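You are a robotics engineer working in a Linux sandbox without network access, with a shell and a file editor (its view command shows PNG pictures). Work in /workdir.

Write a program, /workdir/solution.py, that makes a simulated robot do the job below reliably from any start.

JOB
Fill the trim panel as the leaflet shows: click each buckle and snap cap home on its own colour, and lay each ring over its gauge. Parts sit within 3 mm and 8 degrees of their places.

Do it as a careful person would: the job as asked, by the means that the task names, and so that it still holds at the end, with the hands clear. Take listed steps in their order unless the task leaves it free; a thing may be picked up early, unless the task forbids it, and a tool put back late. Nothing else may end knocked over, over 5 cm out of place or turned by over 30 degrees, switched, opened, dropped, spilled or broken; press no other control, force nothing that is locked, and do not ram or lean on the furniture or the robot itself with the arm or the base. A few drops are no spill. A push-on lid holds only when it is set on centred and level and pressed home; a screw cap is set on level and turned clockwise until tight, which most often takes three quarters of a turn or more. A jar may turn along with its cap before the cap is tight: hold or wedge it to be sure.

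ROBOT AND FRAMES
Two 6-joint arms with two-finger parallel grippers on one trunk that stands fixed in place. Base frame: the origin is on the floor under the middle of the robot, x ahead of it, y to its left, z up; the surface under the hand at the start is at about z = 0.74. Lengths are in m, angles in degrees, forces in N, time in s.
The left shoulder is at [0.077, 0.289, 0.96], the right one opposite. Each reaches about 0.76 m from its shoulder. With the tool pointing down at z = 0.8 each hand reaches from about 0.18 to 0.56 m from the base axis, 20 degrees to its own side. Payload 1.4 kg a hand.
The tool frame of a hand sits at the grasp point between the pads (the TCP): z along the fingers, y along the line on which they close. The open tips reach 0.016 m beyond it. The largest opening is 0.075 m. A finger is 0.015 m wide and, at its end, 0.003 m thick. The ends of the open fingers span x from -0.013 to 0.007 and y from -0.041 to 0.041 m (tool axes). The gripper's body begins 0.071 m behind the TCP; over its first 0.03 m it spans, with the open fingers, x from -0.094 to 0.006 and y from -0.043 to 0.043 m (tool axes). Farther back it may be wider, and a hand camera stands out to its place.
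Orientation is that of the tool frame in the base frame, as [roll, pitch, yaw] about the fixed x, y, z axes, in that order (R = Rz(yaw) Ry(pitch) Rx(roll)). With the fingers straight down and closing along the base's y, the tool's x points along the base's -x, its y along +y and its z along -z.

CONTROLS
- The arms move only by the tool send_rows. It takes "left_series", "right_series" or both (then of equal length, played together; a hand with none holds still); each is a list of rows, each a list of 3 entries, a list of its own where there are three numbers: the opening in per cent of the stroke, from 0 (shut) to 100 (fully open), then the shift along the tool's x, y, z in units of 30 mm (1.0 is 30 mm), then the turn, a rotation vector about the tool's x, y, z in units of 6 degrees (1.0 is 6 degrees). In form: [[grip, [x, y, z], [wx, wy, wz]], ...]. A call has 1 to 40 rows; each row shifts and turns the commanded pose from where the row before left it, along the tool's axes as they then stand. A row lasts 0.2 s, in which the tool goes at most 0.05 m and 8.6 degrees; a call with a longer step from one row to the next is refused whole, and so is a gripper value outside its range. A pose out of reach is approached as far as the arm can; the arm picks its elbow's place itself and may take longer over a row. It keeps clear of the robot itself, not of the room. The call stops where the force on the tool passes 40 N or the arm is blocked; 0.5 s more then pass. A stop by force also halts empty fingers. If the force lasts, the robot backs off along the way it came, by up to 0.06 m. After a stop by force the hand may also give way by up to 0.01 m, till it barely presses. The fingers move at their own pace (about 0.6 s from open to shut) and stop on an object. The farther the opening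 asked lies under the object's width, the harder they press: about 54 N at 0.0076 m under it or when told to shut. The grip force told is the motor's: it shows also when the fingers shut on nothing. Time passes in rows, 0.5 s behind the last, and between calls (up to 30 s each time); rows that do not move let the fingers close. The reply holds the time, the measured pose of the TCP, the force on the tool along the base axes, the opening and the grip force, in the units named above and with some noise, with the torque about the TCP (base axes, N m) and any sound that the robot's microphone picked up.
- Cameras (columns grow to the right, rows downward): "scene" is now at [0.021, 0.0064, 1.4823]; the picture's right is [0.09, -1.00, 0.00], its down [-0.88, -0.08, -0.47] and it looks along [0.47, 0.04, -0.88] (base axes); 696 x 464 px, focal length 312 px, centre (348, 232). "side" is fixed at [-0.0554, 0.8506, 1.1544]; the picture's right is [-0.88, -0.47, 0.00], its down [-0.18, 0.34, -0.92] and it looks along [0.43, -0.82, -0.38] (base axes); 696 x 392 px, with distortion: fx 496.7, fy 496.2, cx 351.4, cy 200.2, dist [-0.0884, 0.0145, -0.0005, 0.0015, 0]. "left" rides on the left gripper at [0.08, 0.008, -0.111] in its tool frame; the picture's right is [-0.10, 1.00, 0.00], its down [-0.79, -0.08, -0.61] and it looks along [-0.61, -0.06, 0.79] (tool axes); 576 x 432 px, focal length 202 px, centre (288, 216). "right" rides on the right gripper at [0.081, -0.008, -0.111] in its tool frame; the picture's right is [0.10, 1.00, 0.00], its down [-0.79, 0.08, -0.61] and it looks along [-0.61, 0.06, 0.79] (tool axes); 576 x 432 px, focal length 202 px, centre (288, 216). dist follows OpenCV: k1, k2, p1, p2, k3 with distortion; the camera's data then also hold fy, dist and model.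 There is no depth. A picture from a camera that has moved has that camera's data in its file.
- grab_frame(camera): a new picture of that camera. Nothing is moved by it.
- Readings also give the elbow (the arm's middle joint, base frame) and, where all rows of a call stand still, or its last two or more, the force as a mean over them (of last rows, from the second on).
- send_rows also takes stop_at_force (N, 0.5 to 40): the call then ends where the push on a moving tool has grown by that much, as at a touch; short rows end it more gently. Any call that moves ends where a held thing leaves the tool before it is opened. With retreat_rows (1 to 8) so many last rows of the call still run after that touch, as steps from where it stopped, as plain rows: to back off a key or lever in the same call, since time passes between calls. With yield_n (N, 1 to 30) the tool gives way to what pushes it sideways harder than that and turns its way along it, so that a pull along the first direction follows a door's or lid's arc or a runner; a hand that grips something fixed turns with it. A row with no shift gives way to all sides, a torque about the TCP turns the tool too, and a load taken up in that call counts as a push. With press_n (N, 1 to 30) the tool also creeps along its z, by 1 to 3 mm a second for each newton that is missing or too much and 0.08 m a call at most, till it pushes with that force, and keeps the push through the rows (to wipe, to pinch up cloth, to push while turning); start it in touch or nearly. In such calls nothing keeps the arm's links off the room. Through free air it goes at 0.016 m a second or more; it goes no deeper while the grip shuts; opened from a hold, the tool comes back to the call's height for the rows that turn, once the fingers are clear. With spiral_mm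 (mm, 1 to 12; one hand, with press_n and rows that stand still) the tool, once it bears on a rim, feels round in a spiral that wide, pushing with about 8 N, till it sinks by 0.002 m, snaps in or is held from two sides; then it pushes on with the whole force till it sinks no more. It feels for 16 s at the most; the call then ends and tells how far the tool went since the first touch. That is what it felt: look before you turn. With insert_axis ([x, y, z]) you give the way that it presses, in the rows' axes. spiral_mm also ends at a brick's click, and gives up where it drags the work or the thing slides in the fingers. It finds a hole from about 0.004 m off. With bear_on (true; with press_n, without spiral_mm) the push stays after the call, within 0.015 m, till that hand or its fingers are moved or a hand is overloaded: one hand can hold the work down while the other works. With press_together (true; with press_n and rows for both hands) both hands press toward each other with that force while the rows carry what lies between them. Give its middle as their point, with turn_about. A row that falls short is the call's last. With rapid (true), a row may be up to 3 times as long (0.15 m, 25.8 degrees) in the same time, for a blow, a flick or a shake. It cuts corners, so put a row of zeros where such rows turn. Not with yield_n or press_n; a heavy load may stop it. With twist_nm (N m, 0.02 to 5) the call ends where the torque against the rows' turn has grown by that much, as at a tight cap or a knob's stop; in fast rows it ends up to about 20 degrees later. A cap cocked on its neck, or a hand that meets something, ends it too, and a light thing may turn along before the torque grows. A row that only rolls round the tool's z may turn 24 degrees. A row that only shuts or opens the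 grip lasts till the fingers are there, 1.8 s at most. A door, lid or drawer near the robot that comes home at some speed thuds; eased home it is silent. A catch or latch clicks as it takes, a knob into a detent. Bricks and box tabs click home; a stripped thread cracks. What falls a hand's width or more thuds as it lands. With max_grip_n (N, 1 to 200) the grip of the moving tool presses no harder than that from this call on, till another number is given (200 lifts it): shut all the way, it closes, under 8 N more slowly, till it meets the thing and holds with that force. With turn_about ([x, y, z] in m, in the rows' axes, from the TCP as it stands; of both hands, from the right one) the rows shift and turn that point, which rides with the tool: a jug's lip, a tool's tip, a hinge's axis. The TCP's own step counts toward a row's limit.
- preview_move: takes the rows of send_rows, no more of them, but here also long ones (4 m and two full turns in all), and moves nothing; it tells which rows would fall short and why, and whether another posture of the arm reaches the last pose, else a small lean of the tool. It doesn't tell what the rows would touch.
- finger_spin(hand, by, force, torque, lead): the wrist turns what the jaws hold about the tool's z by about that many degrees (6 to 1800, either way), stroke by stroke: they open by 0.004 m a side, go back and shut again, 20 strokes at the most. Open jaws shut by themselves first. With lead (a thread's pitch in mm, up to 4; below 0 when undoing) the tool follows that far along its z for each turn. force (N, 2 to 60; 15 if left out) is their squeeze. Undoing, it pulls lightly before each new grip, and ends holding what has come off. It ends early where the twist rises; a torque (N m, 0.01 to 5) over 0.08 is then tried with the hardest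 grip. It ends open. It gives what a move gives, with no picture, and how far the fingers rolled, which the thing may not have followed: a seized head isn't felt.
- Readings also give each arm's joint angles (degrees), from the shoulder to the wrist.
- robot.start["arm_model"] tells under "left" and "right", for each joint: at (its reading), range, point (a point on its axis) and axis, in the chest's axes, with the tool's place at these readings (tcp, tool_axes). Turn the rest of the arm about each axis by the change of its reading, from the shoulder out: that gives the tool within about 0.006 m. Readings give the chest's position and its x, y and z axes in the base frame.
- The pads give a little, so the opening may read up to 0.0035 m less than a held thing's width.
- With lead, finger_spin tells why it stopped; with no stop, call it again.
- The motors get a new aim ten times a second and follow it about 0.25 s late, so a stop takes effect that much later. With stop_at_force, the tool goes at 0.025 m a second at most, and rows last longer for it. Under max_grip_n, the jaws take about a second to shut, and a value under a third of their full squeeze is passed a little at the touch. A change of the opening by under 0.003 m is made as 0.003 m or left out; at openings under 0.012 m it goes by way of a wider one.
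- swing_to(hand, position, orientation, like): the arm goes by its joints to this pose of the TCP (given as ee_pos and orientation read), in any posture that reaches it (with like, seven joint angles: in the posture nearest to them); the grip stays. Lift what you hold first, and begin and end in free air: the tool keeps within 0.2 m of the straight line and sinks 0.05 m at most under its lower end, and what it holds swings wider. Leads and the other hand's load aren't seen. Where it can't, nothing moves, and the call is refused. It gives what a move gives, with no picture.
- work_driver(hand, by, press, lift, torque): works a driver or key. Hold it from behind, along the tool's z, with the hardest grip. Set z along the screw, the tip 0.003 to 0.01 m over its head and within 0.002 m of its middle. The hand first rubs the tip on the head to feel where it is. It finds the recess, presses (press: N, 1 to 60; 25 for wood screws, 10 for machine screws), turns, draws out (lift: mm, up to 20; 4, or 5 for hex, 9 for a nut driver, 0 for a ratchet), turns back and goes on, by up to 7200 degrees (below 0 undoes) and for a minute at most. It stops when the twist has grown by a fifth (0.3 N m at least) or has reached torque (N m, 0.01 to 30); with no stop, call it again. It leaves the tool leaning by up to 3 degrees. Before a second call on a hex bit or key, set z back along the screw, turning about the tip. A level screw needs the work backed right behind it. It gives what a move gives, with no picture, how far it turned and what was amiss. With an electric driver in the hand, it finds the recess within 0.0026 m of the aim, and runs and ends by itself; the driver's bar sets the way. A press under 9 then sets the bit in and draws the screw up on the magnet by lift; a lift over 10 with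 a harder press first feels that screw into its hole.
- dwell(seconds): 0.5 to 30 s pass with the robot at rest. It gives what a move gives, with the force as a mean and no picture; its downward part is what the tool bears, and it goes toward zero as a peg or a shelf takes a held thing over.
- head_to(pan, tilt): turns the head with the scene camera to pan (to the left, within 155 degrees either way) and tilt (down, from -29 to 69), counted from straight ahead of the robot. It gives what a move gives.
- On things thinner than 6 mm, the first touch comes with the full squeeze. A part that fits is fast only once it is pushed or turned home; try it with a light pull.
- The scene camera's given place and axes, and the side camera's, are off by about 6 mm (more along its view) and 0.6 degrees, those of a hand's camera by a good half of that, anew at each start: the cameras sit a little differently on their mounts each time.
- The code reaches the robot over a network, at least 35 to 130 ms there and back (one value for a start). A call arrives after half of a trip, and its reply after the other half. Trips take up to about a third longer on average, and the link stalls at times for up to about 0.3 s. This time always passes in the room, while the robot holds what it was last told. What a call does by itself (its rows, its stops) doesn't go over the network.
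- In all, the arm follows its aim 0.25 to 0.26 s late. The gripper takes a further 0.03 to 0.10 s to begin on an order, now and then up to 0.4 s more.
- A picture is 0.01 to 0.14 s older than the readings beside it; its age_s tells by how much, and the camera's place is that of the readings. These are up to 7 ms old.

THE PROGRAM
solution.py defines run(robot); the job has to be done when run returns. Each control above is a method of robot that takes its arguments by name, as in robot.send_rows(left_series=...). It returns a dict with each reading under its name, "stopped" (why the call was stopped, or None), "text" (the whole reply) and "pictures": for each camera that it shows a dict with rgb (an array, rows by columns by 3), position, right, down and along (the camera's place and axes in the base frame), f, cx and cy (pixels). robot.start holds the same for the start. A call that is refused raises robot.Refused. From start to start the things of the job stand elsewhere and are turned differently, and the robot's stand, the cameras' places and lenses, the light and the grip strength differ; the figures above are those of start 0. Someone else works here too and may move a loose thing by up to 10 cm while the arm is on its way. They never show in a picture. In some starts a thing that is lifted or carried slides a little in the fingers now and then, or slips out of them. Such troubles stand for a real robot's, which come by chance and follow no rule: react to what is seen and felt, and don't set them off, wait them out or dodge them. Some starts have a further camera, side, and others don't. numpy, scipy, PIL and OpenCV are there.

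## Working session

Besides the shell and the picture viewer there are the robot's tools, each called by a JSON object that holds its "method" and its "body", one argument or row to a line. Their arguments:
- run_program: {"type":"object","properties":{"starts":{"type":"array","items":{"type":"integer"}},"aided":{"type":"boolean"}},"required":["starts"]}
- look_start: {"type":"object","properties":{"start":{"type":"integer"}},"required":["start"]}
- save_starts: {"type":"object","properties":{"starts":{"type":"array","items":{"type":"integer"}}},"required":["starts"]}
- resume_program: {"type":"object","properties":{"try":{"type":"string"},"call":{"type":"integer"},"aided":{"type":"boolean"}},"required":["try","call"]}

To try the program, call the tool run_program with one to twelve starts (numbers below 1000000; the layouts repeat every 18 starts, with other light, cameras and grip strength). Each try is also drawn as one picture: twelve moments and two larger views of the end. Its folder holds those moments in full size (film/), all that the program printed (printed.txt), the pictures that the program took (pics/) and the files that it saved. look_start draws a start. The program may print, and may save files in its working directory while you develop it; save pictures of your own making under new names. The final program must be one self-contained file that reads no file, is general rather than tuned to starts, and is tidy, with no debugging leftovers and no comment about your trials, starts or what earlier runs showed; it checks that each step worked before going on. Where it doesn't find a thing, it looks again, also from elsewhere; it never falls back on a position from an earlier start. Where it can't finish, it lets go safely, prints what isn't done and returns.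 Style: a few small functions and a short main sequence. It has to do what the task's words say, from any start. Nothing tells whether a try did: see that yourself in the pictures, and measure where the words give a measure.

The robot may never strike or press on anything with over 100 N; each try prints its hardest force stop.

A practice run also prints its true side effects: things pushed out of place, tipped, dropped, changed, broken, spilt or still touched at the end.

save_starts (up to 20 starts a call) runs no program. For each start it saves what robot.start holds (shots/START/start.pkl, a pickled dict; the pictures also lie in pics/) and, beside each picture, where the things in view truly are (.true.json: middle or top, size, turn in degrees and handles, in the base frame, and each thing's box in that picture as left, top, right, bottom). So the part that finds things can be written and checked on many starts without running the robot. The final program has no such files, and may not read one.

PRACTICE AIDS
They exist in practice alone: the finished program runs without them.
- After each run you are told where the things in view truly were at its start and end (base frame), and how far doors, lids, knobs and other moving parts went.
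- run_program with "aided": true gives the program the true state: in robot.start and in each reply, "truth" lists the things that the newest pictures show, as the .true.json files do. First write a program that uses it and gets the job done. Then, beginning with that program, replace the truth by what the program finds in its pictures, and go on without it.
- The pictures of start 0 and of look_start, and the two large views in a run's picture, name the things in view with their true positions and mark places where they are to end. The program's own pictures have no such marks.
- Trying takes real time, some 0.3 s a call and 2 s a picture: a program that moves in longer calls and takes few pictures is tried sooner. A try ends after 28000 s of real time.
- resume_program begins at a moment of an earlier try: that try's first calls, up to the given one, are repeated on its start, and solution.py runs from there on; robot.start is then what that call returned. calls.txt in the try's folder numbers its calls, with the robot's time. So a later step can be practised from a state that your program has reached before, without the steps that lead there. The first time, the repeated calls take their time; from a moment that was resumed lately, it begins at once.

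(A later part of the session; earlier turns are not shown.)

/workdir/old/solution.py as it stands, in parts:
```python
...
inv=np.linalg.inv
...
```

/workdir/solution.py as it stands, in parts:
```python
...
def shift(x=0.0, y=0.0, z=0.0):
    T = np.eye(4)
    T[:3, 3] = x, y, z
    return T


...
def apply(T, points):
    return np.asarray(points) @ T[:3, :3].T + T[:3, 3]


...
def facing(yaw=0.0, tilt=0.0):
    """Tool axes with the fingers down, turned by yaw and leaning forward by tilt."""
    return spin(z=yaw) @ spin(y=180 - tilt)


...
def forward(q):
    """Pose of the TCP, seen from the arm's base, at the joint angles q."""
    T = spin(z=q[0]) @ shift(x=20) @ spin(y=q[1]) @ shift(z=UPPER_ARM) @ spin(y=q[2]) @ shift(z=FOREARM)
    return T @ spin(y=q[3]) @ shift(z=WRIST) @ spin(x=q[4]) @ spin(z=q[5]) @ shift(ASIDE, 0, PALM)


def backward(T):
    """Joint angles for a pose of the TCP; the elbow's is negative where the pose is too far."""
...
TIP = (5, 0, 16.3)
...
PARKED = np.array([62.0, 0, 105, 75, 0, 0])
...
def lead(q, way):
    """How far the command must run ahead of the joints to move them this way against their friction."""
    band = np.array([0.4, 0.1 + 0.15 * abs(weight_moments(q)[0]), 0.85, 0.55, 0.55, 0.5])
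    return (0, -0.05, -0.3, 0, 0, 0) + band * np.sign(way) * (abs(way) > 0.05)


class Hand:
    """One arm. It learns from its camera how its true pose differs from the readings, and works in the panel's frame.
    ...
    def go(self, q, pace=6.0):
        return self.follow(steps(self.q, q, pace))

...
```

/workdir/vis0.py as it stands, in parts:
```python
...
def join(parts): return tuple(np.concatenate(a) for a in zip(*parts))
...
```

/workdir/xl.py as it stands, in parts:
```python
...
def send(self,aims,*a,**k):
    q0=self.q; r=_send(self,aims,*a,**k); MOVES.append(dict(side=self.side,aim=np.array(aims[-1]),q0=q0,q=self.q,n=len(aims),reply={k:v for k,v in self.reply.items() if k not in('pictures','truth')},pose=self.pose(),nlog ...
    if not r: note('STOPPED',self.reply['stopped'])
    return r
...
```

```bash
cd /workdir; cat src/d_hand.py src/e_cell.py src/f_skills.py; cat xl.py x6.py
```

```text
# ---------------------------------------------------------------- moving

STIFFNESS = np.array([80, 80, 80, 12, 10, 10]) * 1000 * np.pi / 180
PARKED = np.array([62.0, 0, 105, 75, 0, 0])
CARRY_Z = 45


def weight_moments(q):
    """Roughly what the arm's weight asks of the shoulder, the elbow and the wrist, in N m."""
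    upper, fore, _ = np.sin(np.radians(np.cumsum(q[1:4])))
    hand = apply(forward(q * (0, 1, 1, 1, 1, 1)), (-30, 0, -110))[0] - 20 - UPPER_ARM * upper - FOREARM * fore
    return np.cumsum([0.0088 * hand, 4.95 * fore, 8.0 * upper])[::-1]


def lead(q, way):
    """How far the command must run ahead of the joints to move them this way against their friction."""
    band = np.array([0.4, 0.1 + 0.15 * abs(weight_moments(q)[0]), 0.85, 0.55, 0.55, 0.5])
    return (0, -0.05, -0.3, 0, 0, 0) + band * np.sign(way) * (abs(way) > 0.05)


class Hand:
    """One arm. It learns from its camera how its true pose differs from the readings, and works in the panel's frame.
    The state holds the base's place (3), joint offsets (6), sag (3), the camera's mount (6) and passing errors (6)."""

    def __init__(self, robot, side):
        self.robot, self.side, self.outward = robot, side, 1 if side == "left" else -1
        self.opening, self.held, self.play, self.clicks = 75, None, np.zeros(6), 0
        self.read(robot.start)
        self.aim, self.base = self.q.copy(), shift(*ARM_BASE[side])
        self.given_mount = inv(self.base @ read_pose(robot.start, side)) @ camera_pose(robot.start["pictures"][side])
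        self.state = np.r_[np.zeros(9), 0.04, 0.17, 0.55, np.zeros(12)]
        self.cov = doubt(10, 10, 2, 1.5, 1, 1.2, 2.5, 2.5, 2.5, .05, .1, .4, 2.5, 2.5, 4, .35, .35, .35, *[0.1] * 6)

    def read(self, reply):
        self.reply, self.width = reply, 1000 * reply[self.side + "_width"]
        self.clicks += "click" in reply.get("text", "")
        a, mirror = reply[self.side + "_joint angles"], -self.outward
        q = np.array([mirror * a[0], a[1], a[3] - 13.76, a[4] + 13.76, mirror * (a[5] - 90), mirror * a[6]])
        J = derivative(forward, q)[:3]
        self.q = q + J.T @ solve(J @ J.T + 4 * np.eye(3), (inv(forward(q)) @ read_pose(reply, self.side))[:3, 3])

    def errors(self, q, state):
        return state[3:9] + state[18:] + self.play + np.r_[0, state[9:12] * weight_moments(q), 0, 0]

    def pose(self, q=None, state=None):
        """Where the TCP truly is at the readings q."""
        q, state = self.q if q is None else q, self.state if state is None else state
        return shift(*state[:3]) @ self.base @ forward(q + self.errors(q, state))

    def mount(self, state=None):
        return self.given_mount @ twist((self.state if state is None else state)[12:18])

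    def joints(self, T):
        """The readings at which the TCP truly is at T."""
        true = backward(inv(shift(*self.state[:3]) @ self.base) @ T)
        return true - self.errors(true - self.errors(true, self.state), self.state)

    def height(self, q=None):
        return apply(self.pose(q), TIP)[2]

    def raised(self, q, z):
        """These readings with the shoulder turned till the fingertips are at the height z."""
        step = np.eye(6)[1]
        for _ in range(3):
            q = q + step * (z - self.height(q)) / (self.height(q + step) - self.height(q))
        return q

    def send(self, aims, rest=1, **options):
        """Command these joint angles in turn."""
        poses = [forward(q) for q in [self.aim, *aims, *[aims[-1]] * rest]]
        rows, before = rows_along(poses, self.opening / 0.75), self.q
        for i in range(0, len(rows), 40):
            self.read(self.robot.send_rows(**{self.side + "_series": rows[i:i + 40]}, **options))
            if self.reply["stopped"]:
                break
        self.aim = self.q.copy() if self.reply["stopped"] else np.array(aims[-1])
        self.play = np.clip(self.play - (self.q - before) * (abs(self.q - before) > 0.08), -0.1, 0.1)
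        keep = np.r_[np.ones(18), np.full(6, np.exp(-norm(self.q - before) / 30))]
        self.state, self.cov = self.state * keep, self.cov * np.outer(keep, keep) + np.diag(1 - keep ** 2) * 0.1 ** 2
        return not self.reply["stopped"]

    def follow(self, path, rest=1):
        return self.send([q + lead(q, q - before) for before, q in zip([self.q, *path], path)], rest)

    def go(self, q, pace=6.0):
        return self.follow(steps(self.q, q, pace))

    def lift(self, z):
        return self.height() > z - 5 or self.go(self.raised(self.q, z), 2)

    def travel(self, q, z):
        """Up, across to the readings q at a safe height, and down till the fingertips are at the height z."""
        clear = max(CARRY_Z, z + 12)
        if self.lift(CARRY_Z):
            line = steps(self.q, self.raised(q, clear), 5)
            heights = np.linspace(self.height(), clear, len(line) + 1)[1:]
            return self.follow(list(map(self.raised, line, heights))) and self.go(self.raised(q, z), 2)

    def park(self):
        parked = PARKED * (self.outward, 1, 1, 1, 1, 1)
        if norm(self.q - parked) > 5:
            self.lift(CARRY_Z + 25)
            self.go(parked, 8)

    def grip(self, opening):
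        self.opening = opening
        return self.send([self.aim], 2)

    def landing(self, frame, goal):
        """The readings that bring this frame of the tool onto the goal by the shoulder and the wrist alone."""
        q, joints, ways = self.q.copy(), [1, 3, 4, 5], [0, 1, 2, 5]
        for _ in range(3):
            J = derivative(lambda x: self.pose(x) @ frame, q)
            q[joints] += solve(J[np.ix_(ways, joints)], untwist(inv(self.pose(q) @ frame) @ goal)[ways])
        return q

    def steer(self, frame, goal, tolerance):
        """Turn the wrist, which moves most finely, so that the shoulder alone can lower the frame onto the goal.
        Tells whether it was there already."""
        way = (self.landing(frame, goal) - self.q) * (0, 0, 0, 1, 1, 1)
        way *= abs(way) * (0, 0, 0, 4.4, 3.1, 0.6) > tolerance
        if way.any():
            self.go(self.q + way - self.play * (way * self.play > 0) * 2)
        return not way.any()

    def lower(self, z):
        """Down by the shoulder till the fingertips are at the height z or rest on something."""
        for _ in range(6):
            before = self.height()
            if before < z + 0.6:
                break
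            step = self.raised(self.q, z + 0.3 * max(0, before - z - 3)) - self.q
            aim = self.q + step + lead(self.q, step)
            aim[1] = max(aim[1], self.aim[1] + 0.15)
            if not self.send([aim]) or aim[1] - self.q[1] > lead(self.q, step)[1] + 0.6:
                break

    def push(self, T, force):
        """Aim at the pose T, and beyond it by as much as the soft joints give under this force."""
        q = self.joints(T)
        J = derivative(lambda x: self.pose(x) @ shift(*TIP), q)[:3]
        give = np.degrees(J.T @ T[:3, :3].T @ force) / STIFFNESS
        return q + give + lead(q, np.where(abs(give) > 0.3, give, 0))

    def look(self):
        picture = self.robot.grab_frame(camera=self.side)["pictures"][self.side]
        q = backward(inv(shift(*ARM_BASE[self.side])) @ camera_pose(picture) @ inv(self.given_mount))
        view = View(picture, self.pose(q) @ self.mount())
        view.q = q
        return view

    def cover(self, view):
        """Leave the gripper out of a view."""
        for line in finger_lines(self.width):
            view.hide(apply(inv(self.mount()), line), 3)
        view.hidden[280:, 130:460] = 1
        return view

    def learn(self, view, model, placed, slack, search=True):
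        """Lay the model, expected at placed(state) before the camera but for the doubt slack, on the picture's edges,
        and correct the state by it. Gives the model's pose before the camera and the share of edges that agree."""
        J = derivative(placed, self.state)
        pose, told, share = align(view, model, placed(self.state), J @ self.cov @ J.T + slack, search)
        if share > 0.55:
            state = self.state
            for _ in range(3):
                J = derivative(placed, state)
                cov = J @ self.cov @ J.T + slack
                state = self.state + self.cov @ J.T @ solve(cov + 1e-6 * np.eye(6), untwist(
                    inv(placed(state)) @ pose) + J @ (state - self.state))
            gain = self.cov @ J.T @ solve(np.eye(6) + told @ cov, told)
            self.state, self.cov = state, self.cov - gain @ J @ self.cov
            view.pose = self.pose(view.q) @ self.mount()
        return pose, share

    def sight(self, view, model, T, slack):
        """Find a model that is expected at T in the panel's frame. Gives its pose and the share of edges that agree."""
        pose, share = self.learn(view, model, lambda state: inv(self.pose(view.q, state) @ self.mount(state)) @ T, slack)
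        return view.pose @ pose, share


def steps(start, end, pace):
    count = int(max(abs((end - start) * (1.5, 1.5, 1, 0.7, 0.7, 0.7))) / pace) + 1
    return list(np.linspace(start, end, count + 1)[1:])


# ---------------------------------------------------------------- the work place

EXACT = doubt(0.1, 0.1, 0.1, 0.02, 0.02, 0.02)
TOO_HARD = 100


class Cell:
    """The robot, the panel and the parts."""

    def __init__(self, robot):
        self.robot, self.hands = robot, [Hand(robot, "left"), Hand(robot, "right")]
        self.parts = [*map(Tongue, SOCKETS), *map(Cap, STUDS), *map(Ring, GAUGES)]
        self.panel = self.scene = None

    def park(self, but=None):
        for hand in self.hands:
            if hand is not but:
                hand.park()

    def survey(self, pan=0, tilt=58):
        """Look at the table with the head camera, the arms out of the way."""
        self.park()
        self.robot.head_to(pan=pan, tilt=tilt)
        picture = self.robot.grab_frame(camera="scene")["pictures"]["scene"]
        panel = find_panel(picture)
        if panel is not None:
            self.panel, self.scene = panel, View(picture, inv(panel) @ camera_pose(picture))
        return panel is not None

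    def calibrate(self, hand):
        """Look at the fingers and the panel from several sides, to learn where the hand truly is."""
        hand.base = inv(shift(*self.panel[:2, 3], 740 - TABLE_Z) @ spin(z=heading(self.panel))) @ hand.base
        for x, y, z, turn, tilt in ((-60, 60, 130, 0, 15), (-100, 0, 75, 20, 8), (20, 130, 70, -20, 38), (-120, 140, 60, 10, 0)):
            place = shift(x, y * hand.outward, z)
            poses = [place @ facing(bearing(hand, place) + turn * hand.outward, t) for t in range(tilt, 46, 3)]
            hand.go(hand.joints(min(poses, key=lambda T: strain(hand, T))))
            view = hand.look()
            hand.learn(view, finger_model(hand.width), lambda state: inv(hand.mount(state)), EXACT)
            hand.sight(hand.cover(view), PANEL, np.eye(4), EXACT)
        hand.park()

    def look(self, hand, part):
        """A view from the hand, placed by the panel where that shows. The parts in place are left out of it."""
        view = hand.cover(hand.look())
        for other in self.parts:
            if other.done and other is not part:
                view.hide(apply(inv(view.pose) @ other.goal, other.hull), 1)
        hidden = view.hidden.copy()
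        if hand.held is not None or part.pose is not None:
            pose = hand.pose() @ hand.held if hand.held is not None else part.pose
            view.hide(apply(inv(view.pose) @ pose, part.hull), 4)
        hand.sight(view, PANEL, np.eye(4), EXACT)
        view.hidden = hidden
        return view

    def candidates(self, view, part, region, step):
        """Poses at which the part may be in this view, the likeliest first."""
        avoid = [(*other.goal[:2, 3], 12) for other in self.parts if other.done] + part.mirages
        found = [(score, shift(z=z) @ T) for z in part.levels
                 for score, T in Map(view, region, z + part.top, step).matches(part, avoid)]
        return sorted((f for f in found if f[0] > 0.15), key=lambda f: -f[0])


def heading(T):
    return np.degrees(np.arctan2(T[1, 0], T[0, 0]))


def bearing(hand, T):
    x, y = T[:2, 3] - hand.base[:2, 3]
    return np.degrees(np.arctan2(y, x))


def strain(hand, T):
    """How hard it is for the arm to hold the tool at T and to keep clear of the leaflet behind the panel."""
    q = backward(inv(hand.base) @ T)
    beyond = max(20 - q[2], q[3] - 92, abs(q[4]) - 65, abs(q[5]) - 100)
    leaflet = np.clip(apply(T, (-94, 0, -71))[0] - 125, 0, 70)
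    return (max(0, 55 - q[2]) / 12) ** 2 + (q[4] / 30) ** 2 + (q[5] / 70) ** 2 + (leaflet / 15) ** 2 + (
        beyond > 0) * (TOO_HARD + 3 * beyond)


def ways_to_hold(hand, part, T):
    """For each of the part's grasps, the least strain of holding it at T, and T turned so as to give that."""
    alike = [T @ spin(z=turn) for turn in part.turns]
    alike = sorted(alike, key=lambda P: -np.cos(np.radians(heading(P) - bearing(hand, P))))[:2]
    return [min(((strain(hand, P @ grasp) + (tilt / 30) ** 2, P) for P in alike), key=lambda way: way[0])
            for grasp, tilt in part.grasps]


def easiest_move(hands, part, start, end):
    """The least strain of bringing the part from start to end, with the hand, the grasp and the two poses for it."""
    return min(((a + b, hand, grasp, A, B) for hand in hands for (grasp, _), (a, A), (b, B) in zip(
        part.grasps, ways_to_hold(hand, part, start), ways_to_hold(hand, part, end))), key=lambda move: move[0])


# ---------------------------------------------------------------- skills

TABLE = (-280, 260, -640, 640)


def loosely(part, mm, degrees):
    """The doubt about a part that lies on a known level."""
    return doubt(mm, mm, 0.5, 0.3, 0.3, degrees if len(part.turns) < 5 else 0.01)


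def recognise(cell, hand, part):
    """Look for the part round its last place with the hand's camera. Gives its pose, or None."""
    view, (x, y) = cell.look(hand, part), part.pose[:2, 3]
    best = (0.95, None, None)
    for score, T in cell.candidates(view, part, (x - 150, x + 150, y - 150, y + 150), 1.5)[:3]:
        pose, _, share = align(view, part.model, inv(view.pose) @ T, loosely(part, 4, 6) + doubt(0, 0, 2, 0, 0, 0), True)
        if share > 0.6 and score + share > best[0]:
            best = (score + share, view.pose @ pose, T[2, 3])
    if best[1] is not None:
        return hand.sight(view, part.model, level(best[1], best[2]), loosely(part, 3, 3))[0]


def level(T, z):
    return shift(*T[:2, 3], z) @ spin(z=heading(T))


def pick(cell, hand, part, grasp):
    """Take the part, which has just been seen. Tells whether it is in the hand."""
    z, width = min(part.levels, key=lambda z: abs(z - part.pose[2, 3])), part.width(grasp)
    hand.opening = width + 15
    if not hand.travel(hand.joints(part.pose @ grasp), z + 2 * part.top + 5):
        return False
    for _ in range(3):
        pose, share = hand.sight(cell.look(hand, part), part.model, level(part.pose, z), loosely(part, 3, 3))
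        if share < 0.6:
            return False
        part.pose = pose
        if hand.steer(inv(grasp), part.pose, 1.2):
            break
    hand.lower(part.pose[2, 3] + part.tip)
    hand.grip(0)
    astray = untwist(grasp @ inv(hand.pose()) @ part.pose)
    hand.held = inv(grasp) @ twist(astray * (1, 0, 1, 0, 1, 0))
    return abs(hand.width - width + 1.5) < 3.5


def hover(cell, hand, part, goal, z, tolerance):
    """Carry the part to z above the goal and line it up. Tells whether it is still in the hand."""
    if not hand.travel(hand.joints(goal @ inv(hand.held)), goal[2, 3] + part.tip + z):
        return False
    for _ in range(5):
        view = cell.look(hand, part)
        pose, _, share = align(view, part.model, inv(hand.mount()) @ hand.held, doubt(2.5, 0.7, 0.7, 0.5, 2, 2), True)
        hand.held = hand.mount() @ pose
        note('held', share, untwist(inv(goal) @ hand.pose(hand.raised(hand.q, hand.height(hand.landing(hand.held, goal)))) @ hand.held))
        if hand.steer(hand.held, goal, tolerance):
            break
    return True


def let_go(hand, part):
    hand.opening = hand.width + 14
    hand.send([hand.q + lead(hand.q, np.zeros(6))], 2)
    part.pose, hand.held = hand.pose() @ hand.held, None


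import pickle,time
np.set_printoptions(precision=2,suppress=True,linewidth=200)
LOG=[]; MOVES=[]; TRUTH={}
def note(*a): print('   ',*[('%.2f'%x if isinstance(x,float) else x) for x in a])
_look=Hand.look; _send=Hand.send; _learn=Hand.learn
TC='blue red white green black yellow'.split(); CC='yellow green red black blue'.split()
def look(self,tag=None):
    pic={}
    grab=self.robot.grab_frame
    class R:
        def grab_frame(s,**k): r=grab(**k); pic.update(r['pictures'][k['camera']]); pic['truth']=r.get('truth'); return r
    robot=self.robot; self.robot=R(); v=_look(self); self.robot=robot
    LOG.append(dict(pic=pic,side=self.side,q=v.q,pose=v.pose,mount=self.mount(),width=self.width,tag=tag,state=self.state,cov=self.cov,base=self.base,given=self.given_mount,aim=self.aim,qr=self.q,held=self.held,play=self.play,fits=[]))
    v.log=LOG[-1]; return v
def send(self,aims,*a,**k):
    q0=self.q; r=_send(self,aims,*a,**k); MOVES.append(dict(side=self.side,aim=np.array(aims[-1]),q0=q0,q=self.q,n=len(aims),reply={k:v for k,v in self.reply.items() if k not in('pictures','truth')},pose=self.pose(),nlog=len(LOG)))
    if not r: note('STOPPED',self.reply['stopped'])
    return r
def learn(self,view,model,*a,**k):
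    b=self.pose(); pose,share=_learn(self,view,model,*a,**k); view.log['fits'].append((model is PANEL,pose,share,untwist(inv(b)@self.pose()))); view.log['pose']=view.pose; return pose,share
Hand.look=look; Hand.send=send; Hand.learn=learn
def force(h): return np.array(h.reply.get(h.side+'_mean force',h.reply[h.side+'_wrist_force']))
def extra(h): return {k:v for k,v in h.reply.items() if not k.startswith(('left','right','chest','head','time_s','text','pictures','truth')) and v}
def fetch(cell,part,goal=None):
    part.pose=cell.candidates(cell.scene,part,TABLE,2)[0][1]
    c,hand,grasp,A,B=easiest_move(cell.hands,part,part.pose,part.goal); print(part.name,hand.side,'cost %.1f'%c,'tilt %.0f'%np.degrees(np.arccos(-grasp[2,2])))
    cell.park(hand); hand.opening=60
    hand.travel(hand.joints(A@grasp),55); part.pose=recognise(cell,hand,part)
    c,hand,grasp,part.pose,B=easiest_move([hand],part,part.pose,part.goal)
    ok=pick(cell,hand,part,grasp); note('picked',ok,hand.width,untwist(grasp@hand.held))
    return hand,B
def run(robot):
    cell=Cell(robot); cell.survey()
    try:
        for h in cell.hands: cell.calibrate(h)
        for part in cell.parts[1:2]:
            hand,B=fetch(cell,part); start=B@shift(x=-29)
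            hover(cell,hand,part,start,9,0.8); hand.lower(hand.height(hand.landing(hand.held,start@shift(z=-1.5))))
            note('down',untwist(inv(B)@hand.pose()@hand.held),force(hand)); cell.look(hand,part)
            for x,f in [(-22,1),(-14,1),(-8,1),(-4,2),(0,3),(0,6),(0,9),(0,12),(0,15),(0,18)]:
                ok=hand.send([hand.push(B@shift(x=x)@inv(hand.held),(f,0,-2))],2)
                note(x,f,untwist(inv(B)@hand.pose()@hand.held),force(hand),hand.width,extra(hand),hand.clicks)
                if not ok or hand.clicks: break
            cell.look(hand,part); hand.send([hand.push(B@inv(hand.held),(0,0,0))],2); let_go(hand,part); hand.lift(35); cell.look(hand,part)
        for part in cell.parts[7:9]:
            hand,B=fetch(cell,part); start=B@shift(z=4); hand.clicks=0
            hover(cell,hand,part,start,7,0.5); hand.lower(hand.height(hand.landing(hand.held,B)))
            note('down',untwist(inv(B)@hand.pose()@hand.held),force(hand)); cell.look(hand,part)
            for f in [3,6,10,14,18,22,26]:
                ok=hand.send([hand.push(B@inv(hand.held),(0,0,-f))],2)
                note(f,untwist(inv(B)@hand.pose()@hand.held),force(hand),hand.width,extra(hand),hand.clicks)
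                if not ok or hand.clicks: break
            cell.look(hand,part); hand.send([hand.push(B@inv(hand.held),(0,0,0))],2); let_go(hand,part); hand.lift(35); cell.look(hand,part)
        for part in cell.parts[14:17]:
            hand,B=fetch(cell,part); start=B@shift(z=4)
            hover(cell,hand,part,start,8,0.5); hand.lower(0)
            note('down',untwist(inv(B)@hand.pose()@hand.held),force(hand)); cell.look(hand,part)
            let_go(hand,part); hand.lift(35); cell.look(hand,part)
        cell.park()
    finally: pickle.dump((cell.panel,LOG,MOVES),open('log.pkl','wb'))
```

View /workdir/start0/pics/000_scene.png

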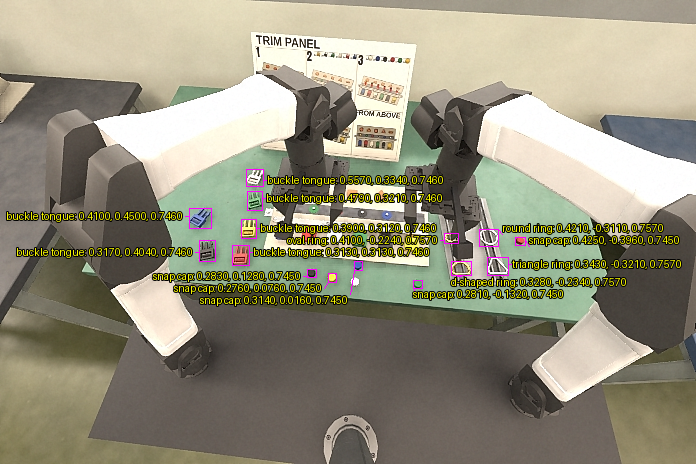

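```bash
cd /workdir; ls runs/015_start0 runs/015_start0/pics | head -80; sed -n 60,90p runs/015_start0/calls.txt | cut -c1-220; cat vl.py vm.py
```

```text
runs/015_start0:
calls.txt
film
film.png
log.pkl
pics
printed.txt
solution.py

runs/015_start0/pics:
000_left.json
000_left.png
000_right.json
000_right.png
000_scene.json
000_scene.png
000_side.json
000_side.png
005_scene.json
005_scene.png
008_left.json
008_left.png
010_left.json
010_left.png
013_left.json
013_left.png
015_left.json
015_left.png
021_right.json
021_right.png
023_right.json
023_right.png
025_right.json
025_right.png
028_right.json
028_right.png
035_left.json
035_left.png
039_left.json
039_left.png
047_left.json
047_left.png
050_left.json
050_left.png
052_left.json
052_left.png
054_left.json
054_left.png
056_left.json
056_left.png
060_left.json
060_left.png
073_left.json
073_left.png
078_left.json
078_left.png
083_left.json
083_left.png
086_left.json
086_left.png
088_left.json
088_left.png
091_left.json
091_left.png
099_left.json
099_left.png
101_left.json
101_left.png
103_left.json
103_left.png
105_left.json
105_left.png
108_left.json
108_left.png
112_left.json
112_left.png
121_left.json
121_left.png
126_left.json
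126_left.png
60 98.2 s send_rows
61 99.4 s send_rows
62 100.9 s send_rows
63 101.0 s grab_frame
64 102.8 s send_rows
65 106.1 s send_rows
66 107.0 s send_rows
67 107.1 s grab_frame
68 108.6 s send_rows
69 110.0 s send_rows
70 110.0 s grab_frame
71 111.5 s send_rows
72 111.5 s grab_frame
73 113.0 s send_rows
74 113.0 s grab_frame
75 114.6 s send_rows
76 115.5 s send_rows
77 116.9 s send_rows
78 118.7 s send_rows
79 122.1 s send_rows
80 123.4 s send_rows
81 123.5 s grab_frame
82 125.0 s send_rows
83 125.0 s grab_frame
84 126.5 s send_rows
85 126.5 s grab_frame
86 128.0 s send_rows
87 128.0 s grab_frame
88 129.5 s send_rows
89 129.6 s grab_frame
90 131.0 s send_rows
from solution import *
import sys
def tile(l,s=2,w=80,h=70,cy=215):
    im=l['pic']['rgb'][cy-h:cy+h,288-w:288+w,::-1]; return cv2.resize(im,None,fx=s,fy=s,interpolation=cv2.INTER_CUBIC)
if __name__=='__main__':
    P,L,M=pickle.load(open('runs/%s/log.pkl'%sys.argv[1],'rb'))
    idx=eval(sys.argv[2]); ims=[]
    for i in idx:
        if i>=len(L): break
        l=L[i]; t=tile(l); cv2.putText(t,str(i),(4,18),0,.6,(255,255,0),2); ims.append(t)
        if len(sys.argv)>3: print(i,l['side'][0],[('P' if p else 'o',round(s,2),d[:3].round(1)) for p,_,s,d in l['fits']])
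    n=min(5,len(ims)); ims+=[ims[0]*0]*(-len(ims)%n); cv2.imwrite('v/a.png',np.vstack([np.hstack(ims[i:i+n]) for i in range(0,len(ims),n)]))
from solution import *
import sys
P,L,M=pickle.load(open('runs/%s/log.pkl'%sys.argv[1],'rb')); a,b=int(sys.argv[2]),int(sys.argv[3])
f=lambda v:' '.join('%6.2f'%x for x in v)
for m in M:
    if a<=m['nlog']<=b: print(m['nlog'],'n%-2d'%m['n'],'dq',f(m['q']-m['q0']),'| lag',f(m['aim']-m['q']),'| tip',' '.join('%.1f'%x for x in apply(m['pose'],TIP)),'w%.0f'%(1000*m['reply'][m['side']+'_width']))
print(m['q'])
```

```bash
cd /workdir; cat > x7.py <<'EOF'
def run(robot):
    hand=Hand(robot,'left'); other=Hand(robot,'right'); other.base=hand.base
    other.go(PARKED*(-1,1,1,1,1,1),8)
    f=lambda v:' '.join('%5.2f'%x for x in v)
    tip=lambda q: apply(forward(q),TIP)
    rng=np.random.default_rng(0)
    for (x,y,tilt,yaw) in [(330,200,12,0),(440,60,20,0),(600,150,40,-10)]:
        q0=backward(inv(hand.base)@shift(x,y,805)@facing(yaw,tilt)); print('pose',x,y,f(q0))
        hand.go(q0)
        for name,back in [('re1',np.array([1.8,-3,-2.7,-3.6,3.6,3])),('re2',np.array([2.5,-3.5,-3.5,-5,5,4]))]:
          off=lead(q0,-back)
          for trial in range(2):
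            q=q0+rng.normal(size=6)*0.5; 
            for it in range(3):
                aim=q+off
                hand.send([aim+back,aim+back,aim+back/2,aim],1)
                e=q-hand.q; print(name,it,'err',f(e),'tip',f(tip(hand.q)-tip(q)),'off',f(off)); off=off+e
          qq=hand.q.copy(); hand.send([hand.aim+(0,1,0,0,0,0),hand.aim+(0,2,0,0,0,0)],1); print('  shoulder',f(hand.q-qq))
        off=np.zeros(6)
        band=np.array([0.5,1.0,0.9,1.3,1.3,1.0])
        for trial in range(2):
            q=q0+rng.normal(size=6)*0.5
            for it in range(2):
                aim=q+off
                hand.send([aim+band*a*(-1)**i for i,a in enumerate(np.linspace(2.4,0.6,10))]+[aim],1)
                e=q-hand.q; print('dith',it,'err',f(e),'tip',f(tip(hand.q)-tip(q)),'off',f(off)); off=off+e
EOF
cat src/*.py xl.py x7.py > solution.py
```

```text
(no output)
```

{"method": "run_program", "body": {
  "starts": [0],
  "aided": true
}}

```text
start 0: the program ran to its end; ended at 134 s after 58 calls; force stops 0; side effects: none; picture: runs/016_start0/film.png
truly, at the start (base frame, m): round ring middle [0.421, -0.311, 0.757], turned -83.0 degrees; d-shaped ring middle [0.328, -0.234, 0.757], turned -83.0 degrees; square ring middle [0.492, -0.214, 0.757], turned -83.0 degrees; triangle ring middle [0.343, -0.321, 0.757], turned -83.0 degrees; oval ring middle [0.41, -0.224, 0.757], turned -83.0 degrees; buckle tongue middle [0.41, 0.45, 0.746], turned -113.0 degrees; buckle tongue middle [0.313, 0.313, 0.746], turned -83.0 degrees; buckle tongue middle [0.557, 0.334, 0.746], turned -100.0 degrees; buckle tongue middle [0.479, 0.321, 0.746], turned -66.0 degrees; buckle tongue middle [0.317, 0.404, 0.746], turned -71.0 degrees; buckle tongue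 middle [0.39, 0.312, 0.746], turned -82.0 degrees; snap cap middle [0.276, 0.076, 0.745], turned -66.0 degrees; snap cap middle [0.281, -0.132, 0.745], turned 90.0 degrees; snap cap middle [0.425, -0.396, 0.745], turned 27.0 degrees; snap cap middle [0.283, 0.128, 0.745], turned 146.0 degrees; snap cap middle [0.314, 0.016, 0.745], turned 164.0 degrees
truly, at the end (base frame, m): round ring middle [0.421, -0.311, 0.757], turned -83.0 degrees; d-shaped ring middle [0.328, -0.234, 0.757], turned -83.0 degrees; square ring middle [0.492, -0.214, 0.757], turned -83.0 degrees; triangle ring middle [0.343, -0.321, 0.757], turned -83.0 degrees; oval ring middle [0.41, -0.224, 0.757], turned -83.0 degrees; buckle tongue middle [0.41, 0.45, 0.746], turned -113.0 degrees; buckle tongue middle [0.313, 0.313, 0.746], turned -83.0 degrees; buckle tongue middle [0.557, 0.334, 0.746], turned -100.0 degrees; buckle tongue middle [0.479, 0.321, 0.746], turned -66.0 degrees; buckle tongue middle [0.317, 0.404, 0.746], turned -71.0 degrees; buckle tongue middle [0.39, 0.312, 0.746], turned -82.0 degrees; snap cap middle [0.276, 0.076, 0.745], turned -66.0 degrees; snap cap middle [0.281, -0.132, 0.745], turned 90.0 degrees; snap cap middle [0.425, -0.396, 0.745], turned 27.0 degrees; snap cap middle [0.283, 0.128, 0.745], turned 146.0 degrees; snap cap middle [0.314, 0.016, 0.745], turned 164.0 degrees
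74  0.96  0.87  0.99 -1.14 -1.04
re2 2 err  0.32  0.01 -0.63 -0.16  0.25  0.42 tip -4.89  0.95 -2.74 off -0.47  0.96  1.48  0.58 -1.07 -1.11
  shoulder  0.01  1.65  0.40  0.03 -0.11  0.00
dith 0 err  0.09 -0.64  0.09  0.00 -0.07 -0.08 tip -1.62  0.05 -4.39 off  0.00  0.00  0.00  0.00  0.00  0.00
dith 1 err  0.05  0.51  0.03 -0.23  0.11  0.23 tip  0.48 -0.61  3.78 off  0.09 -0.64  0.09  0.00 -0.07 -0.08
dith 0 err -0.15 -0.09 -0.31  0.00 -0.02 -0.00 tip -1.37  2.17 -2.08 off  0.14 -0.13  0.12 -0.23  0.04  0.14
dith 1 err  0.06 -0.11  0.07  0.39 -0.13 -0.10 tip  1.12 -1.68 -0.27 off -0.01 -0.23 -0.19 -0.23  0.02  0.14
pose 600 150 -16.35 48.35 69.52 22.30 -4.08 -4.87
re1 0 err  0.11 -0.07  0.60  0.09 -0.20 -0.31 tip  3.26 -2.46  3.19 off -0.40  1.70  0.55  0.55 -0.55 -0.50
re1 1 err -0.18 -0.12 -0.41  0.17 -0.10  0.19 tip -1.76  1.82 -3.25 off -0.29  1.63  1.15  0.64 -0.75 -0.81
re1 2 err  0.29 -0.12  0.39 -0.03  0.28 -0.00 tip  1.33 -2.43  1.23 off -0.47  1.51  0.74  0.81 -0.85 -0.62
re1 0 err -0.34  0.04 -0.26  0.00 -0.16 -0.22 tip -0.60  3.36 -1.22 off -0.18  1.39  1.14  0.79 -0.57 -0.62
re1 1 err  0.22  0.01 -0.42  0.34  0.02  0.08 tip -1.71 -1.75 -1.67 off -0.52  1.43  0.88  0.79 -0.73 -0.84
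re1 2 err -0.06 -0.35  0.89 -0.16  0.04  0.08 tip  3.72 -0.38  1.66 off -0.30  1.44  0.46  1.13 -0.71 -0.76
  shoulder -0.01  1.86  0.44  0.14 -0.10 -0.10
re2 0 err  0.04 -0.18 -0.34  0.69 -0.37 -0.33 tip -0.23 -1.31 -2.30 off -0.40  1.70  0.55  0.55 -0.55 -0.50
re2 1 err  0.02 -0.10  0.47 -0.22  0.24 -0.03 tip  1.74  0.12  1.46 off -0.36  1.52  0.21  1.24 -0.92 -0.83
re2 2 err  0.05 -0.04  1.04 -0.94 -0.14 -0.13 tip  2.08 -1.50  3.86 off -0.34  1.43  0.68  1.02 -0.67 -0.86
re2 0 err -0.02 -0.07 -0.86  0.56  0.16  0.14 tip -2.91  1.49 -4.56 off -0.29  1.39  1.71  0.08 -0.81 -0.99
re2 1 err -0.30  0.14 -0.92  0.89 -0.25 -0.26 tip -0.94  2.73 -2.30 off -0.31  1.32  0.86  0.64 -0.66 -0.85
re2 2 err  0.23 -0.02  0.27 -0.04  0.14  0.04 tip  0.85 -2.16  1.38 off -0.61  1.46 -0.06  1.53 -0.91 -1.11
  shoulder -0.01  2.22 -0.01  0.59 -0.20 -0.40
dith 0 err  0.12  0.08 -0.47 -0.05  0.08  0.02 tip -2.91 -0.18 -2.28 off  0.00  0.00  0.00  0.00  0.00  0.00
dith 1 err -0.03 -0.40  0.23 -0.15 -0.14 -0.08 tip -0.37 -0.00 -2.78 off  0.12  0.08 -0.47 -0.05  0.08  0.02
dith 0 err -0.00 -0.02 -0.27  0.19  0.06 -0.06 tip -0.81  0.54 -1.39 off  0.09 -0.32 -0.24 -0.20 -0.06 -0.06
dith 1 err -0.02 -0.01  0.38 -0.32 -0.04  0.04 tip  1.01 -0.21  1.57 off  0.09 -0.34 -0.51 -0.01 -0.01 -0.12
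```

```bash
cd /workdir; cut -c1-118 runs/016_start0/printed.txt | head -40
```

```text
pose 330 200 -19.75 15.51 115.35 37.83 -4.03 -19.35
re1 0 err -0.30  0.34 -0.31  0.17 -0.29 -0.67 tip -0.30  1.30  0.53 off -0.40  0.95  0.55  0.55 -0.55 -0.50
re1 1 err -0.09 -0.07  0.15 -0.06 -0.20  0.13 tip  0.59 -0.52  0.22 off -0.70  1.29  0.24  0.72 -0.84 -1.17
re1 2 err  0.45  0.17 -0.06  0.21  0.28  0.13 tip  0.46 -1.69  0.57 off -0.80  1.22  0.39  0.66 -1.04 -1.05
re1 0 err -0.20 -0.71  0.38  0.05 -0.14  0.27 tip  1.06  0.00 -2.05 off -0.35  1.39  0.33  0.87 -0.76 -0.91
re1 1 err  0.12  0.39 -0.16 -0.39  0.15  0.07 tip -1.74  0.40  1.22 off -0.55  0.68  0.71  0.92 -0.90 -0.65
re1 2 err  0.11  0.41 -0.02  0.04  0.05 -0.13 tip  1.10 -0.67  1.91 off -0.43  1.07  0.55  0.54 -0.75 -0.58
  shoulder  0.01  2.17  0.10  0.06 -0.11 -0.20
re2 0 err -0.31  0.02 -0.12  0.18 -0.20 -0.41 tip  0.35  1.25 -0.28 off -0.40  0.95  0.55  0.55 -0.55 -0.50
re2 1 err  0.27 -0.30  0.27  0.08 -0.09 -0.02 tip  0.74 -2.06 -0.46 off -0.71  0.97  0.43  0.73 -0.75 -0.91
re2 2 err  0.17 -0.17 -0.21  0.34  0.21  0.29 tip -0.51 -0.27 -1.47 off -0.45  0.68  0.69  0.81 -0.85 -0.93
re2 0 err -0.47  0.43  0.35 -0.74 -0.15 -0.18 tip  1.15  1.73  3.16 off -0.28  0.51  0.49  1.15 -0.64 -0.64
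re2 1 err  0.32  0.33 -0.35  0.06  0.06  0.12 tip -1.73 -0.93  0.36 off -0.75  0.94  0.84  0.41 -0.79 -0.82
re2 2 err -0.14 -0.18  0.07  0.18 -0.27 -0.28 tip  0.64 -0.16 -0.61 off -0.43  1.27  0.50  0.47 -0.73 -0.71
  shoulder -0.06  2.19  0.04  0.14 -0.32 -0.39
dith 0 err -0.12 -0.11 -0.50 -0.04 -0.15 -0.15 tip -4.00  1.65 -2.27 off  0.00  0.00  0.00  0.00  0.00  0.00
dith 1 err -0.03 -0.04  0.24 -0.59  0.16  0.25 tip -0.74  0.77  0.57 off -0.12 -0.11 -0.50 -0.04 -0.15 -0.15
dith 0 err  0.24  0.55  0.21  0.29  0.08  0.02 tip  3.93 -2.48  3.37 off -0.15 -0.15 -0.26 -0.64  0.01  0.10
dith 1 err -0.01 -0.19 -0.15  0.25 -0.10 -0.08 tip -0.57 -0.01 -1.34 off  0.08  0.40 -0.05 -0.34  0.09  0.12
pose 440 60 -33.36 40.15 76.90 46.05 -10.84 -31.75
re1 0 err -0.12 -0.35  0.52  0.03 -0.26 -0.19 tip  2.10 -1.17 -0.31 off -0.40  1.52  0.55  0.55 -0.55 -0.50
re1 1 err -0.20 -0.34  0.50 -0.30 -0.17 -0.20 tip  1.25  0.60 -0.52 off -0.52  1.17  1.07  0.58 -0.81 -0.69
re1 2 err  0.36  0.13 -1.39  0.82  0.35  0.20 tip -5.07  1.23 -4.69 off -0.72  0.83  1.57  0.27 -0.98 -0.89
re1 0 err -0.18  0.28  0.61 -0.27 -0.32 -0.07 tip  3.29 -1.55  4.70 off -0.36  0.95  0.18  1.10 -0.63 -0.69
re1 1 err  0.06  0.03  0.09  0.03  0.10 -0.07 tip  0.61 -0.50  0.63 off -0.54  1.24  0.79  0.83 -0.95 -0.75
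re1 2 err  0.40  0.04  0.12 -0.14  0.29  0.23 tip -0.90 -2.23  0.83 off -0.48  1.26  0.88  0.86 -0.84 -0.83
  shoulder -0.01  1.92  0.22  0.31 -0.10 -0.10
re2 0 err  0.34 -0.32  0.13 -0.11 -0.25  0.08 tip -2.33 -2.68 -1.92 off -0.40  1.52  0.55  0.55 -0.55 -0.50
re2 1 err -0.33 -0.20  0.90 -0.35 -0.26 -0.32 tip  4.08 -0.25  2.36 off -0.06  1.20  0.68  0.44 -0.80 -0.42
re2 2 err  0.01  0.15 -0.27  0.46 -0.03 -0.03 tip  0.49 -0.55  0.14 off -0.39  1.00  1.59  0.10 -1.05 -0.74
re2 0 err -0.37 -0.19 -0.44  0.44 -0.05 -0.28 tip  0.21  3.35 -3.13 off -0.37  1.15  1.31  0.55 -1.09 -0.76
re2 1 err  0.27 -0.00  0.61 -0.41  0.07 -0.08 tip  0.76 -2.71  2.50 off -0.74  0.96  0.87  0.99 -1.14 -1.04
re2 2 err  0.32  0.01 -0.63 -0.16  0.25  0.42 tip -4.89  0.95 -2.74 off -0.47  0.96  1.48  0.58 -1.07 -1.11
  shoulder  0.01  1.65  0.40  0.03 -0.11  0.00
dith 0 err  0.09 -0.64  0.09  0.00 -0.07 -0.08 tip -1.62  0.05 -4.39 off  0.00  0.00  0.00  0.00  0.00  0.00
dith 1 err  0.05  0.51  0.03 -0.23  0.11  0.23 tip  0.48 -0.61  3.78 off  0.09 -0.64  0.09  0.00 -0.07 -0.08
dith 0 err -0.15 -0.09 -0.31  0.00 -0.02 -0.00 tip -1.37  2.17 -2.08 off  0.14 -0.13  0.12 -0.23  0.04  0.14
dith 1 err  0.06 -0.11  0.07  0.39 -0.13 -0.10 tip  1.12 -1.68 -0.27 off -0.01 -0.23 -0.19 -0.23  0.02  0.14
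pose 600 150 -16.35 48.35 69.52 22.30 -4.08 -4.87
re1 0 err  0.11 -0.07  0.60  0.09 -0.20 -0.31 tip  3.26 -2.46  3.19 off -0.40  1.70  0.55  0.55 -0.55 -0.50
```

```bash
cd /workdir; cat > x7.py <<'EOF'
def run(robot):
    hand=Hand(robot,'left'); other=Hand(robot,'right'); other.base=hand.base
    other.go(PARKED*(-1,1,1,1,1,1),8)
    f=lambda v:' '.join('%5.2f'%x for x in v)
    tip=lambda q: apply(forward(q),TIP)
    rng=np.random.default_rng(0); W=np.array([0,0,0,1,1,1.])
    for (x,y,tilt,yaw) in [(330,200,12,0),(600,150,40,-10)]:
        q0=backward(inv(hand.base)@shift(x,y,805)@facing(yaw,tilt)); print('pose',x,y,f(q0))
        hand.go(q0); centre=lambda: hand.q+lead(hand.q,np.zeros(6))
        hand.send([centre()],1)
        out=[]
        for A in (1.2,1.5,1.8,2.1,2.4,2.8):
            s=''
            for sign in (1,1,-1,-1):
                qq=hand.q.copy(); c=centre(); hand.send([c+sign*A*W,c],1); s+=' |'+f((hand.q-qq)[3:])
            print('pulse',A,s)
        for name,amps in (('d14',np.linspace(2.6,1.0,14)),('d24',np.linspace(2.6,1.0,24)),('d2x',np.repeat(np.linspace(1.9,0.8,12),1))):
            E=[]
            for trial in range(7):
                q=hand.q+W*rng.normal(size=6)*0.4; aim=q+lead(q,np.zeros(6))
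                rows=[aim+W*a*(-1)**i for i,a in enumerate(amps)]
                if name=='d2x': rows=[r for r in rows for _ in (0,1)]
                hand.send(rows+[aim],1); E.append(q-hand.q)
            print(name,'mean',f(np.mean(E,0)),'sd',f(np.std(E,0)))
EOF
cat src/*.py xl.py x7.py > solution.py
```

```text
(no output)
```

{"method": "run_program", "body": {
  "starts": [0],
  "aided": true
}}

```text
start 0: the program ran to its end; ended at 298 s after 95 calls; force stops 0; side effects: none; picture: runs/017_start0/film.png
truly, at the start (base frame, m): round ring middle [0.421, -0.311, 0.757], turned -83.0 degrees; d-shaped ring middle [0.328, -0.234, 0.757], turned -83.0 degrees; square ring middle [0.492, -0.214, 0.757], turned -83.0 degrees; triangle ring middle [0.343, -0.321, 0.757], turned -83.0 degrees; oval ring middle [0.41, -0.224, 0.757], turned -83.0 degrees; buckle tongue middle [0.41, 0.45, 0.746], turned -113.0 degrees; buckle tongue middle [0.313, 0.313, 0.746], turned -83.0 degrees; buckle tongue middle [0.557, 0.334, 0.746], turned -100.0 degrees; buckle tongue middle [0.479, 0.321, 0.746], turned -66.0 degrees; buckle tongue middle [0.317, 0.404, 0.746], turned -71.0 degrees; buckle tongue middle [0.39, 0.312, 0.746], turned -82.0 degrees; snap cap middle [0.276, 0.076, 0.745], turned -66.0 degrees; snap cap middle [0.281, -0.132, 0.745], turned 90.0 degrees; snap cap middle [0.425, -0.396, 0.745], turned 27.0 degrees; snap cap middle [0.283, 0.128, 0.745], turned 146.0 degrees; snap cap middle [0.314, 0.016, 0.745], turned 164.0 degrees
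truly, at the end (base frame, m): round ring middle [0.421, -0.311, 0.757], turned -83.0 degrees; d-shaped ring middle [0.328, -0.234, 0.757], turned -83.0 degrees; square ring middle [0.492, -0.214, 0.757], turned -83.0 degrees; triangle ring middle [0.343, -0.321, 0.757], turned -83.0 degrees; oval ring middle [0.41, -0.224, 0.757], turned -83.0 degrees; buckle tongue middle [0.41, 0.45, 0.746], turned -113.0 degrees; buckle tongue middle [0.313, 0.313, 0.746], turned -83.0 degrees; buckle tongue middle [0.557, 0.334, 0.746], turned -100.0 degrees; buckle tongue middle [0.479, 0.321, 0.746], turned -66.0 degrees; buckle tongue middle [0.317, 0.404, 0.746], turned -71.0 degrees; buckle tongue middle [0.39, 0.312, 0.746], turned -82.0 degrees; snap cap middle [0.276, 0.076, 0.745], turned -66.0 degrees; snap cap middle [0.281, -0.132, 0.745], turned 90.0 degrees; snap cap middle [0.425, -0.396, 0.745], turned 27.0 degrees; snap cap middle [0.283, 0.128, 0.745], turned 146.0 degrees; snap cap middle [0.314, 0.016, 0.745], turned 164.0 degrees
pose 330 200 -19.75 15.51 115.35 37.83 -4.03 -19.35
pulse 1.2  | 0.11  0.09  0.10 |-0.01  0.09  0.10 |-0.05 -0.10  0.00 |-0.08  0.02 -0.00
pulse 1.5  | 0.26  0.16  0.31 | 0.10  0.03  0.09 |-0.21 -0.03 -0.09 |-0.22 -0.08 -0.21
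pulse 1.8  | 0.32  0.21  0.40 | 0.29  0.20  0.30 |-0.12 -0.09 -0.20 |-0.04 -0.10 -0.20
pulse 2.1  | 0.64  0.39  0.50 | 0.33  0.20  0.20 |-0.51 -0.41 -0.40 |-0.50 -0.37 -0.41
pulse 2.4  | 0.53  0.38  0.71 | 0.37  0.30  0.50 |-0.34 -0.49 -0.50 |-0.33 -0.30 -0.30
pulse 2.8  | 0.80  0.69  0.80 | 0.45  0.64  0.79 |-0.79 -0.71 -0.30 |-0.41 -0.40 -0.40
d14 mean  0.05  0.01  0.01 -0.03 -0.04 -0.06 sd  0.06  0.03  0.02  0.14  0.07  0.06
d24 mean -0.02  0.01 -0.00  0.23 -0.03  0.01 sd  0.05  0.03  0.02  0.10  0.04  0.07
d2x mean  0.01  0.00  0.00  0.35  0.07  0.07 sd  0.05  0.03  0.01  0.15  0.11  0.14
pose 600 150 -16.35 48.35 69.52 22.30 -4.08 -4.87
pulse 1.2  |-0.01  0.09  0.20 | 0.00  0.10  0.20 |-0.10  0.01 -0.10 | 0.00  0.00  0.00
pulse 1.5  | 0.00  0.19  0.20 |-0.02  0.10  0.10 |-0.19 -0.11 -0.20 |-0.17  0.00 -0.20
pulse 1.8  |-0.01  0.10  0.30 | 0.00  0.31  0.20 |-0.32 -0.22 -0.20 |-0.20 -0.17 -0.21
pulse 2.1  | 0.01  0.18  0.41 | 0.29  0.31  0.50 |-0.58 -0.31 -0.40 |-0.21 -0.39 -0.40
pulse 2.4  | 0.39  0.30  0.60 | 0.50  0.40  0.60 |-0.71 -0.58 -0.61 |-0.28 -0.32 -0.39
pulse 2.8  | 0.37  0.60  0.60 | 0.61  0.40  0.50 |-0.62 -0.49 -0.50 |-0.76 -0.50 -0.60
d14 mean  0.03  0.01 -0.01  0.25  0.00 -0.02 sd  0.04  0.01  0.03  0.23  0.05  0.06
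d24 mean  0.02  0.01  0.01  0.09  0.09  0.12 sd  0.04  0.01  0.02  0.16  0.06  0.04
d2x mean  0.02  0.01  0.04 -0.11  0.06  0.20 sd  0.03  0.02  0.04  0.18  0.10  0.08
```

```bash
cd /workdir; cat runs/017_start0/printed.txt
```

```text
pose 330 200 -19.75 15.51 115.35 37.83 -4.03 -19.35
pulse 1.2  | 0.11  0.09  0.10 |-0.01  0.09  0.10 |-0.05 -0.10  0.00 |-0.08  0.02 -0.00
pulse 1.5  | 0.26  0.16  0.31 | 0.10  0.03  0.09 |-0.21 -0.03 -0.09 |-0.22 -0.08 -0.21
pulse 1.8  | 0.32  0.21  0.40 | 0.29  0.20  0.30 |-0.12 -0.09 -0.20 |-0.04 -0.10 -0.20
pulse 2.1  | 0.64  0.39  0.50 | 0.33  0.20  0.20 |-0.51 -0.41 -0.40 |-0.50 -0.37 -0.41
pulse 2.4  | 0.53  0.38  0.71 | 0.37  0.30  0.50 |-0.34 -0.49 -0.50 |-0.33 -0.30 -0.30
pulse 2.8  | 0.80  0.69  0.80 | 0.45  0.64  0.79 |-0.79 -0.71 -0.30 |-0.41 -0.40 -0.40
d14 mean  0.05  0.01  0.01 -0.03 -0.04 -0.06 sd  0.06  0.03  0.02  0.14  0.07  0.06
d24 mean -0.02  0.01 -0.00  0.23 -0.03  0.01 sd  0.05  0.03  0.02  0.10  0.04  0.07
d2x mean  0.01  0.00  0.00  0.35  0.07  0.07 sd  0.05  0.03  0.01  0.15  0.11  0.14
pose 600 150 -16.35 48.35 69.52 22.30 -4.08 -4.87
pulse 1.2  |-0.01  0.09  0.20 | 0.00  0.10  0.20 |-0.10  0.01 -0.10 | 0.00  0.00  0.00
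pulse 1.5  | 0.00  0.19  0.20 |-0.02  0.10  0.10 |-0.19 -0.11 -0.20 |-0.17  0.00 -0.20
pulse 1.8  |-0.01  0.10  0.30 | 0.00  0.31  0.20 |-0.32 -0.22 -0.20 |-0.20 -0.17 -0.21
pulse 2.1  | 0.01  0.18  0.41 | 0.29  0.31  0.50 |-0.58 -0.31 -0.40 |-0.21 -0.39 -0.40
pulse 2.4  | 0.39  0.30  0.60 | 0.50  0.40  0.60 |-0.71 -0.58 -0.61 |-0.28 -0.32 -0.39
pulse 2.8  | 0.37  0.60  0.60 | 0.61  0.40  0.50 |-0.62 -0.49 -0.50 |-0.76 -0.50 -0.60
d14 mean  0.03  0.01 -0.01  0.25  0.00 -0.02 sd  0.04  0.01  0.03  0.23  0.05  0.06
d24 mean  0.02  0.01  0.01  0.09  0.09  0.12 sd  0.04  0.01  0.02  0.16  0.06  0.04
d2x mean  0.02  0.01  0.04 -0.11  0.06  0.20 sd  0.03  0.02  0.04  0.18  0.10  0.08
```

```bash
cd /workdir; cat > x7.py <<'EOF'
def run(robot):
    hand=Hand(robot,'left'); other=Hand(robot,'right'); other.base=hand.base
    other.go(PARKED*(-1,1,1,1,1,1),8)
    f=lambda v:' '.join('%5.2f'%x for x in v)
    rng=np.random.default_rng(0); D=[]
    for (x,y,tilt,yaw) in [(330,200,12,0),(450,100,25,0),(610,150,42,-10)]:
        q0=backward(inv(hand.base)@shift(x,y,815)@facing(yaw,tilt)); print('pose',x,y,f(q0))
        hand.go(q0); centre=lambda: hand.q+lead(hand.q,np.zeros(6))
        hand.send([centre()],1)
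        for i in range(70):
            A=rng.uniform(0.4,1.2,6)*(1.8,3,3,3,3,3)*(rng.random(6)<0.55)*np.sign(q0-hand.q+rng.normal(size=6)*0.5)
            qq=hand.q.copy(); c=centre(); hand.send([c+A,c],1); D.append((qq,A,hand.q-qq))
    pickle.dump(D,open('pulse.pkl','wb'))
EOF
cat src/*.py xl.py x7.py > solution.py
```

```text
(no output)
```

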